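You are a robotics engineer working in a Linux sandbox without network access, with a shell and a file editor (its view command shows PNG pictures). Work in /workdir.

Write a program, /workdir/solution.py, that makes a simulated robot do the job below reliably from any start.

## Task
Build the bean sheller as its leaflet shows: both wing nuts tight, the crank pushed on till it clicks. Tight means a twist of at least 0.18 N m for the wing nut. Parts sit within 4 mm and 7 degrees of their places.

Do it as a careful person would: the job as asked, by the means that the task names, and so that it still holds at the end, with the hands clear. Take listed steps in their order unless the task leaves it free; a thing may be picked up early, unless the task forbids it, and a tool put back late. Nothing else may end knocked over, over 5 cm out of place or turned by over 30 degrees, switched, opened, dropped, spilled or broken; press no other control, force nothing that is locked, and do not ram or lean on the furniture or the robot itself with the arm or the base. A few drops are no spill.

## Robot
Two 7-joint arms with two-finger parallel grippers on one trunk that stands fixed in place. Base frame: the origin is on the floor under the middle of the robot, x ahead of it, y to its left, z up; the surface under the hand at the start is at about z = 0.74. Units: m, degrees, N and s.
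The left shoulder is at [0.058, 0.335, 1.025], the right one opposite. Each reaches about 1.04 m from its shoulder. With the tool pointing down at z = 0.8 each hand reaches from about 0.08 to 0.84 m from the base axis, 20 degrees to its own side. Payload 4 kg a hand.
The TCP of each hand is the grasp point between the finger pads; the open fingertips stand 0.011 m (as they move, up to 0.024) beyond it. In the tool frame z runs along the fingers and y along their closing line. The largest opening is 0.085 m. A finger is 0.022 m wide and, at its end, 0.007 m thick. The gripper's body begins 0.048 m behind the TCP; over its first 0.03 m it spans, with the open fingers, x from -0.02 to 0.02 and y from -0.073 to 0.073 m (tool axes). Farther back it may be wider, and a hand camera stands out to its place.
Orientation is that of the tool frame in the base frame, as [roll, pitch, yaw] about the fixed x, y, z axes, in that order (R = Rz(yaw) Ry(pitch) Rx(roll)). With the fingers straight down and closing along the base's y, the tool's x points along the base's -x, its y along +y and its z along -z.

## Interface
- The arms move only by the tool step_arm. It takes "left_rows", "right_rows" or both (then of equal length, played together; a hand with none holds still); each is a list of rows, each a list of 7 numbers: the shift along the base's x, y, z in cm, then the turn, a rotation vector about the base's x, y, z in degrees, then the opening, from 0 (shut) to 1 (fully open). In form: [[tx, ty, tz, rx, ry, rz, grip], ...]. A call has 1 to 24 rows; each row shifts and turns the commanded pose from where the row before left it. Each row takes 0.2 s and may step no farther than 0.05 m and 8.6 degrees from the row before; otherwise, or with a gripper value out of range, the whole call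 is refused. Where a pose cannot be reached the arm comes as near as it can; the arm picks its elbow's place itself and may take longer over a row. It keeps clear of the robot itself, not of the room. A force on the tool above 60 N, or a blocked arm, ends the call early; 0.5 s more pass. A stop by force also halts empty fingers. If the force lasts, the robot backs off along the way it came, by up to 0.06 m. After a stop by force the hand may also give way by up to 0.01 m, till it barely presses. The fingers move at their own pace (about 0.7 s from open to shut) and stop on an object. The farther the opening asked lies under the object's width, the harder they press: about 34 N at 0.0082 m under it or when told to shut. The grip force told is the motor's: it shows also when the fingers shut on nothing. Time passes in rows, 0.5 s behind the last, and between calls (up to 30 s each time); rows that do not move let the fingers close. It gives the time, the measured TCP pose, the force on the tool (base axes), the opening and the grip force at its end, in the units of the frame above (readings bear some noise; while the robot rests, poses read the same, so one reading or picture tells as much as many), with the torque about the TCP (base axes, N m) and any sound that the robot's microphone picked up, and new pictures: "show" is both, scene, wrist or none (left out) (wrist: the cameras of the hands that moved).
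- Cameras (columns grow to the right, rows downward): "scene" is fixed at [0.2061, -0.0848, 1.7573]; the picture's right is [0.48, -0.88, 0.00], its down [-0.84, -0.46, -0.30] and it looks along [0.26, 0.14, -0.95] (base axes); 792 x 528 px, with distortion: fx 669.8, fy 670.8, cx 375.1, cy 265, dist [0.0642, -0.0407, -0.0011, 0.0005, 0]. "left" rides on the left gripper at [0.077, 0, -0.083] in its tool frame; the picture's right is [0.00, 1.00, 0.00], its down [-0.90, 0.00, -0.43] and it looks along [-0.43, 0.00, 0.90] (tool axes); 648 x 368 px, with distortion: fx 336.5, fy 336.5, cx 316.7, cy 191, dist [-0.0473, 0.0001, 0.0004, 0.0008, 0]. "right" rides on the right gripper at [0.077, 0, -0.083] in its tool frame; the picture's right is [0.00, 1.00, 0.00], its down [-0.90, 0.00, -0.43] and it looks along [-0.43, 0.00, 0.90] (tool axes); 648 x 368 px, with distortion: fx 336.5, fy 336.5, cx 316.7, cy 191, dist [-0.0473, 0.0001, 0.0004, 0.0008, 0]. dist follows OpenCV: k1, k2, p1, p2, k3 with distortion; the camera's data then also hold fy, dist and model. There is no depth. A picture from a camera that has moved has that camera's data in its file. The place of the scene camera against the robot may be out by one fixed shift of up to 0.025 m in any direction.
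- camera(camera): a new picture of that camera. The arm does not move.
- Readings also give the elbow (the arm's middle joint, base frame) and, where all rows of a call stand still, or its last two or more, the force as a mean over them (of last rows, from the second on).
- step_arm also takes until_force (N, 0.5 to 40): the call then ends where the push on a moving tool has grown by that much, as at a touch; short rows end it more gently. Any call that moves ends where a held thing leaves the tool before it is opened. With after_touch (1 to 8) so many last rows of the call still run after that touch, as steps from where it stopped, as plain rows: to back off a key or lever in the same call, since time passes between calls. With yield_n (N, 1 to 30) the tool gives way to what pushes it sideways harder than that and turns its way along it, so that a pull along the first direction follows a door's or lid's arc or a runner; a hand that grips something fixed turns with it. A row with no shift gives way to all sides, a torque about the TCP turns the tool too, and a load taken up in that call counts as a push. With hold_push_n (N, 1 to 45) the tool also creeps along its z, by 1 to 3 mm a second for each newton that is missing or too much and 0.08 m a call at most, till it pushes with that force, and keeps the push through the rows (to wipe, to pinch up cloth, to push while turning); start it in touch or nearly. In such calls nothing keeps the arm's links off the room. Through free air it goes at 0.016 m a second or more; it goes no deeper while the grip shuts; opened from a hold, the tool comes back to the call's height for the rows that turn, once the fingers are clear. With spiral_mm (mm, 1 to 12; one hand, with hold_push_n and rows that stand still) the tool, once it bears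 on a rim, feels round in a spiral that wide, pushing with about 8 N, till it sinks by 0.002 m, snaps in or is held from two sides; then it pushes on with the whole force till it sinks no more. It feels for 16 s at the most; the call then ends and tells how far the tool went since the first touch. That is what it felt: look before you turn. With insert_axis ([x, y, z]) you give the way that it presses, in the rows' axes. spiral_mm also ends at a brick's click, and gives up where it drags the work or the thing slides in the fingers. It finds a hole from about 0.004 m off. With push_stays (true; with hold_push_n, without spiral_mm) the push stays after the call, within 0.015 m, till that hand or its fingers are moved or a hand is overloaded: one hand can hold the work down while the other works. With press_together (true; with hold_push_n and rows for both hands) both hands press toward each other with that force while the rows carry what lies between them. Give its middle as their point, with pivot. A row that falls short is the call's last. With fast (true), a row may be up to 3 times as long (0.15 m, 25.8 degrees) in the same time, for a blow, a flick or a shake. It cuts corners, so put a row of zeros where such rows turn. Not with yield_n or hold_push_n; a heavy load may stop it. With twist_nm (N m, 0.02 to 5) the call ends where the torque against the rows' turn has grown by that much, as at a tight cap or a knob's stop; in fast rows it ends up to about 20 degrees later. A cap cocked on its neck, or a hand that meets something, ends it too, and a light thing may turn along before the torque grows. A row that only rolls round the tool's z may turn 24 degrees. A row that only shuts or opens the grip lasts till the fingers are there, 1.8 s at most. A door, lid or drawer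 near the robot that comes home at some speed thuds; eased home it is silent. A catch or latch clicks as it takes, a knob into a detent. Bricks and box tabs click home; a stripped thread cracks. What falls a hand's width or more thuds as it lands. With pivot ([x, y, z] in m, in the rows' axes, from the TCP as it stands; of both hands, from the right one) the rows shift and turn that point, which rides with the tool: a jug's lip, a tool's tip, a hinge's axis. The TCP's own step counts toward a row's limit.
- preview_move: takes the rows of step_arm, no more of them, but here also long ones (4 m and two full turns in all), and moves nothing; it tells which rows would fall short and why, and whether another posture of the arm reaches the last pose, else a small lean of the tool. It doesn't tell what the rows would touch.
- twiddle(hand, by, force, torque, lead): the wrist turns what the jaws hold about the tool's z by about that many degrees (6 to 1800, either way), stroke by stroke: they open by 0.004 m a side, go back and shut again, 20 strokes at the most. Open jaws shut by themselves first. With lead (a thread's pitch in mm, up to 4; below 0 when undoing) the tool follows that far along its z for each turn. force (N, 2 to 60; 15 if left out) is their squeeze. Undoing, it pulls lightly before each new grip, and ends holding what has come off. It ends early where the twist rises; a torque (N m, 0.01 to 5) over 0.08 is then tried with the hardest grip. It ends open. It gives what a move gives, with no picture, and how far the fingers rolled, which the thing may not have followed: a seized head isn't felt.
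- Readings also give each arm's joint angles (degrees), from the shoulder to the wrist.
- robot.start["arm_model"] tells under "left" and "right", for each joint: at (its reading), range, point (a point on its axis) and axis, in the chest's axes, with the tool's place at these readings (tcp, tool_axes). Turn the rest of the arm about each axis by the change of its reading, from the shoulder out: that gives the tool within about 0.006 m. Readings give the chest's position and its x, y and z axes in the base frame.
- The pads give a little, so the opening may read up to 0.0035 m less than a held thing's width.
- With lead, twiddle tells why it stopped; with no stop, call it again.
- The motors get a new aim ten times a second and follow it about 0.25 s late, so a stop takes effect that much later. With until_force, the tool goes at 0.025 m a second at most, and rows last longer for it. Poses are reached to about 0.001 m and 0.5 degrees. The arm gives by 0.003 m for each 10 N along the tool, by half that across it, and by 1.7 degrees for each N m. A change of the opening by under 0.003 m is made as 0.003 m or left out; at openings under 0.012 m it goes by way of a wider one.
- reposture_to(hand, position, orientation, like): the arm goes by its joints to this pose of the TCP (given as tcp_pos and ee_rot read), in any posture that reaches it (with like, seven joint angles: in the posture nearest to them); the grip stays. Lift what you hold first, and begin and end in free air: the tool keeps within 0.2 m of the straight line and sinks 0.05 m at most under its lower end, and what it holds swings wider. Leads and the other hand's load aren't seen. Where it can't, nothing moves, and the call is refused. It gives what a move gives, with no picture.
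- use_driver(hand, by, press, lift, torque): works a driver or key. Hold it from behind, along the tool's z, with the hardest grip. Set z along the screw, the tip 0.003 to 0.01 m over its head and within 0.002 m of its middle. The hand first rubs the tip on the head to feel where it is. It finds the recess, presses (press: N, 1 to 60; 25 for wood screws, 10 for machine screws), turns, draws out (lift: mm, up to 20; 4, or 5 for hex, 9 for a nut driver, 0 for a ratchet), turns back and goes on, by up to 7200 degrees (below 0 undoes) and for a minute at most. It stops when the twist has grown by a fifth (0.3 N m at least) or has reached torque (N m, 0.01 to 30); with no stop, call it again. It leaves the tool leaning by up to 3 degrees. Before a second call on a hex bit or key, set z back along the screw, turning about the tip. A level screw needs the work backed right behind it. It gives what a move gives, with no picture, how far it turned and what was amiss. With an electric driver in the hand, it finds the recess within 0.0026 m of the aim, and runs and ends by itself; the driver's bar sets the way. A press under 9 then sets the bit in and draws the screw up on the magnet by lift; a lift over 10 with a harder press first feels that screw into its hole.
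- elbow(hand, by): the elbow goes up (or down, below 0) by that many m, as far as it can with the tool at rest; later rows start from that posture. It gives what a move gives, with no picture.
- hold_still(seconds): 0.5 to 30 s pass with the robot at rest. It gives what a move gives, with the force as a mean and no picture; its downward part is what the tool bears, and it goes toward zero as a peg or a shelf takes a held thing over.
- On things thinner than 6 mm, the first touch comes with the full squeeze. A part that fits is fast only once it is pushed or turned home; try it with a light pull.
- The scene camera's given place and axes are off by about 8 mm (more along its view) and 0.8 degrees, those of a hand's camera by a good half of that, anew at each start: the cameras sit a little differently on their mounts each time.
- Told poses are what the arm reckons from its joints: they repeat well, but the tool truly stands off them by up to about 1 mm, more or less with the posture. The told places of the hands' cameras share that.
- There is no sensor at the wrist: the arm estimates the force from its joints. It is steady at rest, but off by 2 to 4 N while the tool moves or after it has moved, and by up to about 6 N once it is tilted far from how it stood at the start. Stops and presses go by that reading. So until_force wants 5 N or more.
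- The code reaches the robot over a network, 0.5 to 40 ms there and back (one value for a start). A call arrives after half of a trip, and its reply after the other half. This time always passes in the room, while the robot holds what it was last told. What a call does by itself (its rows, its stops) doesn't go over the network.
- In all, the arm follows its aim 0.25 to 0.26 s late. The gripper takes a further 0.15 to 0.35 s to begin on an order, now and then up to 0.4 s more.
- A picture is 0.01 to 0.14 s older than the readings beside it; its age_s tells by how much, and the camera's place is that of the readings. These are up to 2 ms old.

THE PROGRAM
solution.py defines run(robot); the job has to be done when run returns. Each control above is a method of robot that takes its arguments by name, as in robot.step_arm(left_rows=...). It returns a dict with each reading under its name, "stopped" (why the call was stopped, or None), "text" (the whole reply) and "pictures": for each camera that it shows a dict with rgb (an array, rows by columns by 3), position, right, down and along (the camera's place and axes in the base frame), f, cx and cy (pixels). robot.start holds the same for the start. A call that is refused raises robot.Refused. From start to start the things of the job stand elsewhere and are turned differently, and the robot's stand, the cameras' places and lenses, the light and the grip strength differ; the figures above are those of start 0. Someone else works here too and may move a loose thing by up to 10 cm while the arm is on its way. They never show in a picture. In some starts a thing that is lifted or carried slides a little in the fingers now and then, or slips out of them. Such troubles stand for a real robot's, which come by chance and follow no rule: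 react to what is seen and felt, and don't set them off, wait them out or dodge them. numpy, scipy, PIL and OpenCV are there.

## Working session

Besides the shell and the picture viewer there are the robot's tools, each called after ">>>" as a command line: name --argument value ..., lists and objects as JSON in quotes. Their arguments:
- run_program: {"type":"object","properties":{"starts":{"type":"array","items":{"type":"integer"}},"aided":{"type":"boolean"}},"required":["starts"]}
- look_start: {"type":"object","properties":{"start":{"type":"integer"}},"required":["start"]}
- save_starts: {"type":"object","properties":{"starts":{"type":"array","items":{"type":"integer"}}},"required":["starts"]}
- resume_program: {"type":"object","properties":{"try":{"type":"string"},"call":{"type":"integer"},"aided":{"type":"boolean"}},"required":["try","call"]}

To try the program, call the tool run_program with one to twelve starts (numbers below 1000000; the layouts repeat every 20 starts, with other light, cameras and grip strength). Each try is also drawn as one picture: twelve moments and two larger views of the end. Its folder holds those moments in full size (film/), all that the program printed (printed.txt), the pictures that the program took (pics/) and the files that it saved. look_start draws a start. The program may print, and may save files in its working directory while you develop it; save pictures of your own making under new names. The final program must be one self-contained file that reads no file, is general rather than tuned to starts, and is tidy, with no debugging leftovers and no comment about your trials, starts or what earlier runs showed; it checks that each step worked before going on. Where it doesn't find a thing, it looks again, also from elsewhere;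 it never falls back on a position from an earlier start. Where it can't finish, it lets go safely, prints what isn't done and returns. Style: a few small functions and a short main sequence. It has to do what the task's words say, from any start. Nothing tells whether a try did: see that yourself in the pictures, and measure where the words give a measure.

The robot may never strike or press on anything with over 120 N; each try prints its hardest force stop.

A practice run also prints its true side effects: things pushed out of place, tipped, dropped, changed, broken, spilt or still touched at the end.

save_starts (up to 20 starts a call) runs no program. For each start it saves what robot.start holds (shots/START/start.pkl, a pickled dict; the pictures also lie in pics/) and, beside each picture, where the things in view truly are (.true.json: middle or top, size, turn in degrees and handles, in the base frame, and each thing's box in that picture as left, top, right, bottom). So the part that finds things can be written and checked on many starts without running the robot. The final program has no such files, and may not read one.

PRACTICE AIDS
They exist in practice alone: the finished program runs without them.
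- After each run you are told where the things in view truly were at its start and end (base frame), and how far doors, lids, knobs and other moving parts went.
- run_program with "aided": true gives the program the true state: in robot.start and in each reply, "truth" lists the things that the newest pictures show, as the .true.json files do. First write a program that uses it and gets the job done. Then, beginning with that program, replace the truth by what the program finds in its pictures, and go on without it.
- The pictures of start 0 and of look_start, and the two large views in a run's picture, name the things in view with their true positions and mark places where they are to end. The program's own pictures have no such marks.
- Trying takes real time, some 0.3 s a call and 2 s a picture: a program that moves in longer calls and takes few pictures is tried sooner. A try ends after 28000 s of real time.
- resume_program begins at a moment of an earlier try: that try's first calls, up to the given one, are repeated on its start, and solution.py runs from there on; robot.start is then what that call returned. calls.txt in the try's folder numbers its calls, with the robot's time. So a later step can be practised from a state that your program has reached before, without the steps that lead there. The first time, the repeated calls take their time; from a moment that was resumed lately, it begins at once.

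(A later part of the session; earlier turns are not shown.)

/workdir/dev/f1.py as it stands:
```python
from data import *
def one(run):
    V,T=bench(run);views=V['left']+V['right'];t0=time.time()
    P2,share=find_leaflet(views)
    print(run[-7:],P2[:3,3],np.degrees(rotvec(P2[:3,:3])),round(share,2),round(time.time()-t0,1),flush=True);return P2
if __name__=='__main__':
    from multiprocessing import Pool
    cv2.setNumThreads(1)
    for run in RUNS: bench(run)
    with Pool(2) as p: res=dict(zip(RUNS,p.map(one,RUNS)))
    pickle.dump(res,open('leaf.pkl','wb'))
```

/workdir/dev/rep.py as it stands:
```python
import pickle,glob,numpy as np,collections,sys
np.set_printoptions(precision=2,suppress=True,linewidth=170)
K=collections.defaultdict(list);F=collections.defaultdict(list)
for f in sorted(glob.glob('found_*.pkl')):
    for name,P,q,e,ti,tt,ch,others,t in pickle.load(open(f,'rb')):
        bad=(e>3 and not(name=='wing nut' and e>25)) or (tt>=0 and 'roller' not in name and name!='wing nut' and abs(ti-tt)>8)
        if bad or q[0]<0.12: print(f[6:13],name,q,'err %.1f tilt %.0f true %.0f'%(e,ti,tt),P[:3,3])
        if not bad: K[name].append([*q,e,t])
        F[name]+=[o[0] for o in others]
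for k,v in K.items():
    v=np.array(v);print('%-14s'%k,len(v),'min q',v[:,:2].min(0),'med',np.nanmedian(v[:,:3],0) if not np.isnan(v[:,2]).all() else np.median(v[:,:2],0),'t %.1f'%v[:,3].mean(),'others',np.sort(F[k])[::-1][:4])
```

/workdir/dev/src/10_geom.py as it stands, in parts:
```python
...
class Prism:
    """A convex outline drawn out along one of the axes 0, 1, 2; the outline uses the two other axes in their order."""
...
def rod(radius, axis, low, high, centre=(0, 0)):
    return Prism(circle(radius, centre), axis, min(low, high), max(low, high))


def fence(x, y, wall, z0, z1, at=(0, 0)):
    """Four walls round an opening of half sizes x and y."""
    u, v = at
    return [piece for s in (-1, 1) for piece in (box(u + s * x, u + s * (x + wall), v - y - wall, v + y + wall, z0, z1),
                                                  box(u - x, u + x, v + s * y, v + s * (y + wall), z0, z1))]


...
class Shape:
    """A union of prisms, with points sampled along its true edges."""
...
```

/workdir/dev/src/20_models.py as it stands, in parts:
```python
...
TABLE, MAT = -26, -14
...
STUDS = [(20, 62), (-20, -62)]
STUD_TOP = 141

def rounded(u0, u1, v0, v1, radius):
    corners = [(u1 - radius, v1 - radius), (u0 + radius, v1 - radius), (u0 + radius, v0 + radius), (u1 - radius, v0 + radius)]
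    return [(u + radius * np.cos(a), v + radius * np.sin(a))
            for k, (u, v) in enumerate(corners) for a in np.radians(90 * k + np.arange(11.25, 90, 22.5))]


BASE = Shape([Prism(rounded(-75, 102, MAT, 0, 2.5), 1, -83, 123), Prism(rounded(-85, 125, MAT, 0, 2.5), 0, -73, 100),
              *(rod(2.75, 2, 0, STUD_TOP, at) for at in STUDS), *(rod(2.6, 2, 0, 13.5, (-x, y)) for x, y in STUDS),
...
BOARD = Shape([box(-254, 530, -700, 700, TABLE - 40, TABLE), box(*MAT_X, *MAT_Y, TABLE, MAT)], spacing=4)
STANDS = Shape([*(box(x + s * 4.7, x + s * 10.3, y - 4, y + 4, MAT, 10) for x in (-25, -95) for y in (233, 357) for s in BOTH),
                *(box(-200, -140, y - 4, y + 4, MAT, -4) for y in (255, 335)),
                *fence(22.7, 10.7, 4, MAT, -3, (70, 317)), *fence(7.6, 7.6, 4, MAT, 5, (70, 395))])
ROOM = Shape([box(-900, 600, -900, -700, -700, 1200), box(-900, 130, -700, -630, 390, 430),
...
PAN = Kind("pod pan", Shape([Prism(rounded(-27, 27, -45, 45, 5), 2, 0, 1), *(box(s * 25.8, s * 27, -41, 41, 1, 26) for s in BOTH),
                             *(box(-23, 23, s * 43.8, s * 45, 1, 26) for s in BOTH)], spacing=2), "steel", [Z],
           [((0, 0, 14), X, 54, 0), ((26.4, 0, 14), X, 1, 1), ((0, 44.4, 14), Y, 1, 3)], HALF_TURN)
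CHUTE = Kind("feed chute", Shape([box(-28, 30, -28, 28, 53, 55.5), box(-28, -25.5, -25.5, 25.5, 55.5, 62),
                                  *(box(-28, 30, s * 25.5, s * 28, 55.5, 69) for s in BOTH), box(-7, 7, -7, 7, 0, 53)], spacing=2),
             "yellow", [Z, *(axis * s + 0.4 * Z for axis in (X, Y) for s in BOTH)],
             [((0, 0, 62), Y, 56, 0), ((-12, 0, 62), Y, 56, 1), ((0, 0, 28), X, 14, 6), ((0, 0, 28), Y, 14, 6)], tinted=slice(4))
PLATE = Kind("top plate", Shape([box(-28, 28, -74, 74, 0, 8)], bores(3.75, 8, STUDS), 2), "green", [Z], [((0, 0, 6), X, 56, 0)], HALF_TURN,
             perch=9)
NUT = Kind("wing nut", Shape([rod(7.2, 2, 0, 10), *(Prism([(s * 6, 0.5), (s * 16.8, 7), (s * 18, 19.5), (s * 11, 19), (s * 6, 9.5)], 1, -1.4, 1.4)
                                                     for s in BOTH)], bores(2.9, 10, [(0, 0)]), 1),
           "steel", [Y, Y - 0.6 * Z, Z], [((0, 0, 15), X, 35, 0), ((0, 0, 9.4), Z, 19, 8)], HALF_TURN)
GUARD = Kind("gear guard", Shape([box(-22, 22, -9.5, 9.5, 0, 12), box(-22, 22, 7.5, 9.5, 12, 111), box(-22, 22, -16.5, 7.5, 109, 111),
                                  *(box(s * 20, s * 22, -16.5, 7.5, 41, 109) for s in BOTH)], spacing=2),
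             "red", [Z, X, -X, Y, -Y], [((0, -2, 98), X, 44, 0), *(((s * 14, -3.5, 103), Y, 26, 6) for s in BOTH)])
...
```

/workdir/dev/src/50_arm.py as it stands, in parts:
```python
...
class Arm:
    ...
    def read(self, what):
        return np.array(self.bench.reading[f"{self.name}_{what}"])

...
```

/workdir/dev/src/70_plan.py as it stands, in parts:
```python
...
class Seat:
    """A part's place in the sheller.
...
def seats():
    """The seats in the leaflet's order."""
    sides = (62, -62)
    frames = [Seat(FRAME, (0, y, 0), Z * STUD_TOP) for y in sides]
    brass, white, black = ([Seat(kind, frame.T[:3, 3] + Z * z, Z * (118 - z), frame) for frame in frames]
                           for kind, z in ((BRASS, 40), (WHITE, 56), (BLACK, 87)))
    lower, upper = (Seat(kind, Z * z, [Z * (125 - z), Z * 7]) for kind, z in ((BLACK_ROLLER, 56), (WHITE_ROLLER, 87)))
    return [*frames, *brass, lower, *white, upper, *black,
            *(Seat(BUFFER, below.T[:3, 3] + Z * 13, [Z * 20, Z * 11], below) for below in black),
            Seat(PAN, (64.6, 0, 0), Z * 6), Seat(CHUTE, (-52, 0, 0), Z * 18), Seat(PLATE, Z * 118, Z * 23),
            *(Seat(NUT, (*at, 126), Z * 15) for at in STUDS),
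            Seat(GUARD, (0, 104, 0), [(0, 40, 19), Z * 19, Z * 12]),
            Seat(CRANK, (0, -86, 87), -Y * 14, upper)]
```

```bash
cd /workdir/dev; export OMP_NUM_THREADS=1; python3 - <<'E'
s=open('src/20_models.py').read()
i=s.index('BASE = Shape');j=s.index('BOARD = ')
s=s[:i]+'''BASE = Shape([Prism(rounded(-74.3, 101, MAT, 0, 2), 1, -82.7, 122.9), Prism(rounded(-83.9, 124.1, MAT, 0, 2), 0, -73.1, 99.8),
              *(rod(2.7, 2, 0, STUD_TOP, at) for at in STUDS), *(rod(2.5, 2, 0, 12.7, (-x, y)) for x, y in STUDS),
              *fence(22.8, 10.9, 3.8, 0, 11.3, (0, 103.9)), *fence(29.9, 46.2, 3.4, 0, 5.3, (64.4, 0)),
              *fence(7.6, 7.6, 4, 0, 17.3, (-51.9, 0))], spacing=2.5)
'''+s[j:]
s=s.replace("STUD_TOP = 141","STUD_TOP = 139.5")
s=s.replace("y + 4, MAT, 10)","y + 4, MAT, 8)").replace("y + 4, MAT, -4)","y + 4, MAT, -6)").replace("MAT, -3, (70, 317)","MAT, -5, (70, 317)").replace("MAT, 5, (70, 395)","MAT, 3, (70, 395)")
open('src/20_models.py','w').write(s)
s=open('src/70_plan.py').read()
s=s.replace("Seat(PAN, (64.6, 0, 0), Z * 6), Seat(CHUTE, (-52, 0, 0), Z * 18), Seat(PLATE, Z * 118, Z * 23)","Seat(PAN, (64.4, 0, 0), Z * 6), Seat(CHUTE, (-51.9, 0, 0), Z * 17.5), Seat(PLATE, Z * 118, Z * 21.5)")
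s=s.replace("Seat(NUT, (*at, 126), Z * 15)","Seat(NUT, (*at, 126), Z * 13.5)").replace("Seat(GUARD, (0, 104, 0), [(0, 40, 19), Z * 19, Z * 12])","Seat(GUARD, (0, 103.9, 0), [(0, 40, 19), Z * 19, Z * 11.5])")
open('src/70_plan.py','w').write(s)
E
rm cal.pkl; python3 f1.py | awk '{print $1,$(NF-1)}' | tr '\n' ' '; time python3 f2.py $(seq 0 19); python3 rep.py
```

```text
_start6 black roller [0.27 0.68] err 3.4 tilt 0 true 90 [-25.12 295.27   4.81]
start21 white roller [0.27 0.45] err 3.4 tilt 0 true 90 [-94.74 295.69   4.96]
start22 white roller [0.29 0.73] err 4.1 tilt 0 true 90 [-94.15 296.17   4.15]
start22 black roller [0.26 0.77] err 4.1 tilt 0 true 90 [-24.26 295.97   4.19]
top plate      20 min q [0.41 0.74] med [0.46 0.83 1.29] t 1.2 others []
gear guard     20 min q [ 0.12 -0.04] med [0.32 0.5  1.18] t 2.2 others [0.01 0.   0.   0.  ]
feed chute     20 min q [0.28 0.25] med [0.31 0.88 1.22] t 3.2 others [0.04 0.03 0.01 0.01]
crank          20 min q [0.33 0.23] med [0.36 0.31] t 0.8 others []
white roller   18 min q [0.23 0.41] med [0.29 0.75 1.02] t 2.0 others [0.03 0.03 0.02 0.02]
pod pan        20 min q [0.2  0.38] med [0.23 0.59 1.45] t 1.0 others [ 0.02  0.   -0.02]
side frame     40 min q [0.17 0.17] med [0.26 0.54 1.  ] t 0.9 others [0.29 0.28 0.06 0.06]
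red buffer     40 min q [0.33 0.62] med [0.49 0.83 0.77] t 0.5 others []
brass bearing  40 min q [0.14 0.36] med [0.24 0.78 1.05] t 1.1 others [0.15 0.13 0.13 0.11]
black bearing  40 min q [0.15 0.14] med [0.26 0.62 0.69] t 1.2 others [0.15 0.04 0.04 0.04]
white bearing  40 min q [ 0.19 -0.29] med [0.26 0.32 0.58] t 1.7 others [0.29 0.28 0.23 0.23]
wing nut       40 min q [0.16 0.1 ] med [0.29 0.53 1.47] t 1.0 others [0.16 0.16 0.06 0.05]
black roller   18 min q [0.23 0.55] med [0.27 0.77 1.13] t 0.9 others []Traceback (most recent call last):
  File "/workdir/dev/f1.py", line 9, in <module>
    for run in RUNS: bench(run)
                     ~~~~~^^^^^
  File "/workdir/dev/data.py", line 20, in bench
    res=pickle.load(open('/workdir/dev/cal.pkl','rb'))
                    ~~~~^^^^^^^^^^^^^^^^^^^^^^^^^^^^^
FileNotFoundError: [Errno 2] No such file or directory: '/workdir/dev/cal.pkl'
multiprocessing.pool.RemoteTraceback: 
"""
Traceback (most recent call last):
  File "/workdir/dev/f2.py", line 7, in one
    V,T=bench(run);views=V['left']+V['right'];out=[];txt=[]
        ~~~~~^^^^^
  File "/workdir/dev/data.py", line 20, in bench
    res=pickle.load(open('/workdir/dev/cal.pkl','rb'))
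                    ~~~~^^^^^^^^^^^^^^^^^^^^^^^^^^^^^
FileNotFoundError: [Errno 2] No such file or directory: '/workdir/dev/cal.pkl'
"""

The above exception was the direct cause of the following exception:

Traceback (most recent call last):
  File "/workdir/dev/f2.py", line 29, in <module>
    for t in p.imap(one,[RUNS[int(a)] for a in sys.argv[1:]]): pass
             ~~~~~~^^^^^^^^^^^^^^^^^^^^^^^^^^^^^^^^^^^^^^^^^^
FileNotFoundError: [Errno 2] No such file or directory: '/workdir/dev/cal.pkl'

real	0m0.808s
user	0m0.890s
sys	0m0.106s
```

```bash
cd /workdir/dev; ls -la . src; wc -l src/*; cat build.py; cat harness.py; cat e6.py
```

```text
.:
total 364
drwxr-xr-x 3 agent agent 4096 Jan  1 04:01 .
drwxr-xr-x 8 agent agent 4096 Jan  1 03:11 ..
-rw-r--r-- 1 agent agent  389 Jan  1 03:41 build.py
-rw-r--r-- 1 agent agent  706 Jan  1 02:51 c1.py
-rw-r--r-- 1 agent agent  525 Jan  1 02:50 c2.py
-rw-r--r-- 1 agent agent  749 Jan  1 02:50 c3.py
-rw-r--r-- 1 agent agent 1411 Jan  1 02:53 c4.py
-rw-r--r-- 1 agent agent 2732 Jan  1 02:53 c5.py
-rw-r--r-- 1 agent agent 1757 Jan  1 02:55 c6.py
-rw-r--r-- 1 agent agent  334 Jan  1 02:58 c7.py
-rw-r--r-- 1 agent agent 1058 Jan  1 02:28 cal0.pkl
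-rw-r--r-- 1 agent agent  280 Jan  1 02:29 cal1.pkl
-rw-r--r-- 1 agent agent  474 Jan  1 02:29 cal2.pkl
-rw-r--r-- 1 agent agent 1256 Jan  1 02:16 cam.py
-rw-r--r-- 1 agent agent 1021 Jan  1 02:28 d1.py
-rw-r--r-- 1 agent agent 1203 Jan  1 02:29 d2.py
-rw-r--r-- 1 agent agent 2885 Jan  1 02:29 d3.py
-rw-r--r-- 1 agent agent 2308 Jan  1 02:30 d4.py
-rw-r--r-- 1 agent agent 1146 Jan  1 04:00 d5.py
-rw-r--r-- 1 agent agent 1302 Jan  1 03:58 data.py
-rw-r--r-- 1 agent agent 3103 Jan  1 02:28 dims.py
-rw-r--r-- 1 agent agent 3831 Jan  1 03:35 dry.py
-rw-r--r-- 1 agent agent  398 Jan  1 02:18 e1.py
-rw-r--r-- 1 agent agent 1386 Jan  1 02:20 e2.py
-rw-r--r-- 1 agent agent  423 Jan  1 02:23 e3.py
-rw-r--r-- 1 agent agent 2751 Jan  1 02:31 e4.py
-rw-r--r-- 1 agent agent 1676 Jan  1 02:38 e5.py
-rw-r--r-- 1 agent agent  307 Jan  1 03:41 e6.py
-rw-r--r-- 1 agent agent  467 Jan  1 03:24 f1.py
-rw-r--r-- 1 agent agent 1552 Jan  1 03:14 f2.py
-rw-r--r-- 1 agent agent  896 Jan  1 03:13 f3.py
-rw-r--r-- 1 agent agent  281 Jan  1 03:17 f4.py
-rw-r--r-- 1 agent agent  529 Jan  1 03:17 f5.py
-rw-r--r-- 1 agent agent  338 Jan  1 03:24 f6.py
-rw-r--r-- 1 agent agent 1933 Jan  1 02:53 fd.py
-rw-r--r-- 1 agent agent 6915 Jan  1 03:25 found__start6.pkl
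-rw-r--r-- 1 agent agent 7096 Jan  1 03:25 found_start20.pkl
-rw-r--r-- 1 agent agent 7103 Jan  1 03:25 found_start21.pkl
-rw-r--r-- 1 agent agent 6807 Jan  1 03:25 found_start22.pkl
-rw-r--r-- 1 agent agent 6868 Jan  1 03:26 found_start23.pkl
-rw-r--r-- 1 agent agent 7680 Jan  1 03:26 found_start24.pkl
-rw-r--r-- 1 agent agent 6976 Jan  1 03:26 found_start25.pkl
-rw-r--r-- 1 agent agent 6807 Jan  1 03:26 found_start27.pkl
-rw-r--r-- 1 agent agent 7081 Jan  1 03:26 found_start28.pkl
-rw-r--r-- 1 agent agent 6929 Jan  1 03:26 found_start29.pkl
-rw-r--r-- 1 agent agent 7088 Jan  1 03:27 found_start30.pkl
-rw-r--r-- 1 agent agent 7413 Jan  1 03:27 found_start31.pkl
-rw-r--r-- 1 agent agent 7414 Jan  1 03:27 found_start32.pkl
-rw-r--r-- 1 agent agent 7459 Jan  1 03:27 found_start33.pkl
-rw-r--r-- 1 agent agent 7009 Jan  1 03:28 found_start34.pkl
-rw-r--r-- 1 agent agent 6901 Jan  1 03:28 found_start35.pkl
-rw-r--r-- 1 agent agent 7041 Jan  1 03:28 found_start36.pkl
-rw-r--r-- 1 agent agent 7380 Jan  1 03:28 found_start37.pkl
-rw-r--r-- 1 agent agent 6974 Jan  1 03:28 found_start38.pkl
-rw-r--r-- 1 agent agent 7054 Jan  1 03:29 found_start39.pkl
-rw-r--r-- 1 agent agent  812 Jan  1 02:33 g1.py
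-rw-r--r-- 1 agent agent 1422 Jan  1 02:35 g2.py
-rw-r--r-- 1 agent agent 2810 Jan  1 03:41 harness.py
-rw-r--r-- 1 agent agent  657 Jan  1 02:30 k1.py
-rw-r--r-- 1 agent agent 4085 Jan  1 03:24 leaf.pkl
-rw-r--r-- 1 agent agent 1961 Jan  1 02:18 lib0.py
-rw-r--r-- 1 agent agent  660 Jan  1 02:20 mont.py
-rw-r--r-- 1 agent agent  701 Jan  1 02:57 r1.py
-rw-r--r-- 1 agent agent  823 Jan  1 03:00 rep.py
-rw-r--r-- 1 agent agent 1713 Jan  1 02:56 s1.py
-rw-r--r-- 1 agent agent 1533 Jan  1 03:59 shots.py
drwxr-xr-x 2 agent agent 4096 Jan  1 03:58 src
-rw-r--r-- 1 agent agent  252 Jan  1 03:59 t1.py
-rw-r--r-- 1 agent agent 1419 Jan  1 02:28 tools.py
-rw-r--r-- 1 agent agent  413 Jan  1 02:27 zoom.py

src:
total 96
drwxr-xr-x 2 agent agent  4096 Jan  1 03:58 .
drwxr-xr-x 3 agent agent  4096 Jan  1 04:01 ..
-rw-r--r-- 1 agent agent  7738 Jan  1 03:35 10_geom.py
-rw-r--r-- 1 agent agent  8906 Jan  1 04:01 20_models.py
-rw-r--r-- 1 agent agent 12929 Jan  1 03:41 30_view.py
-rw-r--r-- 1 agent agent  8502 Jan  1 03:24 35_find.py
-rw-r--r-- 1 agent agent  4081 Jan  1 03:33 40_kin.py
-rw-r--r-- 1 agent agent  9437 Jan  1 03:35 50_arm.py
-rw-r--r-- 1 agent agent  7403 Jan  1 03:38 60_bench.py
-rw-r--r-- 1 agent agent  7018 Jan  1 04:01 70_plan.py
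-rw-r--r-- 1 agent agent  5379 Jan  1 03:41 80_steps.py
  183 src/10_geom.py
  137 src/20_models.py
  211 src/30_view.py
  144 src/35_find.py
   82 src/40_kin.py
  190 src/50_arm.py
  154 src/60_bench.py
  134 src/70_plan.py
  125 src/80_steps.py
 1360 total
import sys,glob,re
t=''.join(open(f).read() for f in sorted(glob.glob('/workdir/dev/src/*.py')))
if sys.argv[1]=='final': t=''.join(l for l in t.splitlines(True) if not l.rstrip().endswith('# dev'))
else: t+=open('/workdir/dev/harness.py').read()+open(f'/workdir/dev/{sys.argv[1]}').read()
compile(t,'s','exec');open('/workdir/solution.py','w').write(t);print(len(t.splitlines()),'lines')


# ================= dev harness
import pickle, time, json, os, sys, glob, traceback
np.set_printoptions(precision=2,suppress=True,linewidth=200)
SPY=None
def show(T): return np.r_[T[:3,3],np.degrees(rotvec(T[:3,:3]))].round(2)
def note(*a):
    with open('log.txt','a') as f:
        print(f'[{SPY.n} {SPY.t:.0f}s]',*[round(float(x),2) if isinstance(x,(float,np.floating)) else x for x in a],file=f)
class Spy:
    def __init__(s,robot):
        global SPY
        s._r=robot;s.n=0;s.start=robot.start;s.Refused=robot.Refused;s.t=robot.start['time_s'];s.bench=None;s.shots={};SPY=s
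    def __getattr__(s,k):
        f=getattr(s._r,k)
        def g(**kw):
            s.n+=1
            r=f(**kw);s.t=r.get('time_s',s.t)
            with open('texts.txt','a') as o: print(s.n,k,{a:b for a,b in kw.items() if 'rows' not in a},r.get('stopped'),'|',r['text'][:400].split('time_s')[0].replace('\n',' / '),[l for l in r['text'].split('\n') if 'sound' in l.lower() or 'hear' in l.lower()],file=o)
            if k=='camera' and s.bench:
                a=next(a for a in s.bench.arms if a.name==kw['camera'])
                with open('shots.pkl','ab') as o: pickle.dump(dict(n=s.n,arm=a.name,tool=a.tool,mount=a.mount.copy(),width=a.width,load=a.load and a.load.kind.name,hold=a.hold,parts=[(p.kind.name,p.T) for p in s.bench.parts if p is not a.load]),o)
            return r
        return g
def save(b,S,tag):
    st=dict(t=SPY.t,n=SPY.n,tag=tag,pos=[b.reading['left_tcp_pos'],b.reading['right_tcp_pos']],leaf=b.leaflet,
        arms=[(a.chain.frame,a.mount,a.opening,a.load and b.parts.index(a.load),a.hold) for a in b.arms],
        parts=[(p.kind.name,p.T,p.seat and S.index(p.seat)+1) for p in b.parts],model={k:SPY.start[k] for k in ('arm_model','chest position')})
    pickle.dump(st,open(f'state_{SPY.n:04d}.pkl','wb'));note('== saved',tag)
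def restore(robot,S):
    for f in sorted(glob.glob('/workdir/runs/*/state_*.pkl'))[::-1]:
        st=pickle.load(open(f,'rb'))
        if abs(st['t']-robot.start['time_s'])<1 and np.allclose(st['pos'],[robot.start['left_tcp_pos'],robot.start['right_tcp_pos']],atol=1e-3): break
    else: raise Exception('no state')
    robot.start=dict(robot.start,**st['model']);robot.n=st['n'];b=Bench(robot);K={k.name:k for k in KIT};b.leaflet=st['leaf']
    for name,T,i in st['parts']:
        p=Part(K[name],T);b.parts.append(p)
        if i: p.seat=S[i-1];S[i-1].part=p
    for a,(fr,m,o,l,h) in zip(b.arms,st['arms']):
        a.chain.frame,a.mount,a.opening,a.hold=fr,m,o,h;a.load=None if l is None else b.parts[l]
    note('restored',f);return b
def begin(robot):
    robot=Spy(robot);S=seats()
    if robot.t>0: b=robot.bench=restore(robot,S)
    else:
        b=robot.bench=Bench(robot);b.survey();b.arms[0].grip(b.arms[0].opening);save(b,S,'survey')
    return b,S
def run(robot):
    b,S=begin(robot)
    try:
        for i,seat in enumerate(S[:15]):
            if seat.part: continue
            fit_in(b,seat);b.arms[0].grip(b.arms[0].opening);save(b,S,f'{i} {seat.kind.name}')
    except Snag as e: print('snag',e);note('SNAG',e)
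    print('cpu',time.process_time())
```

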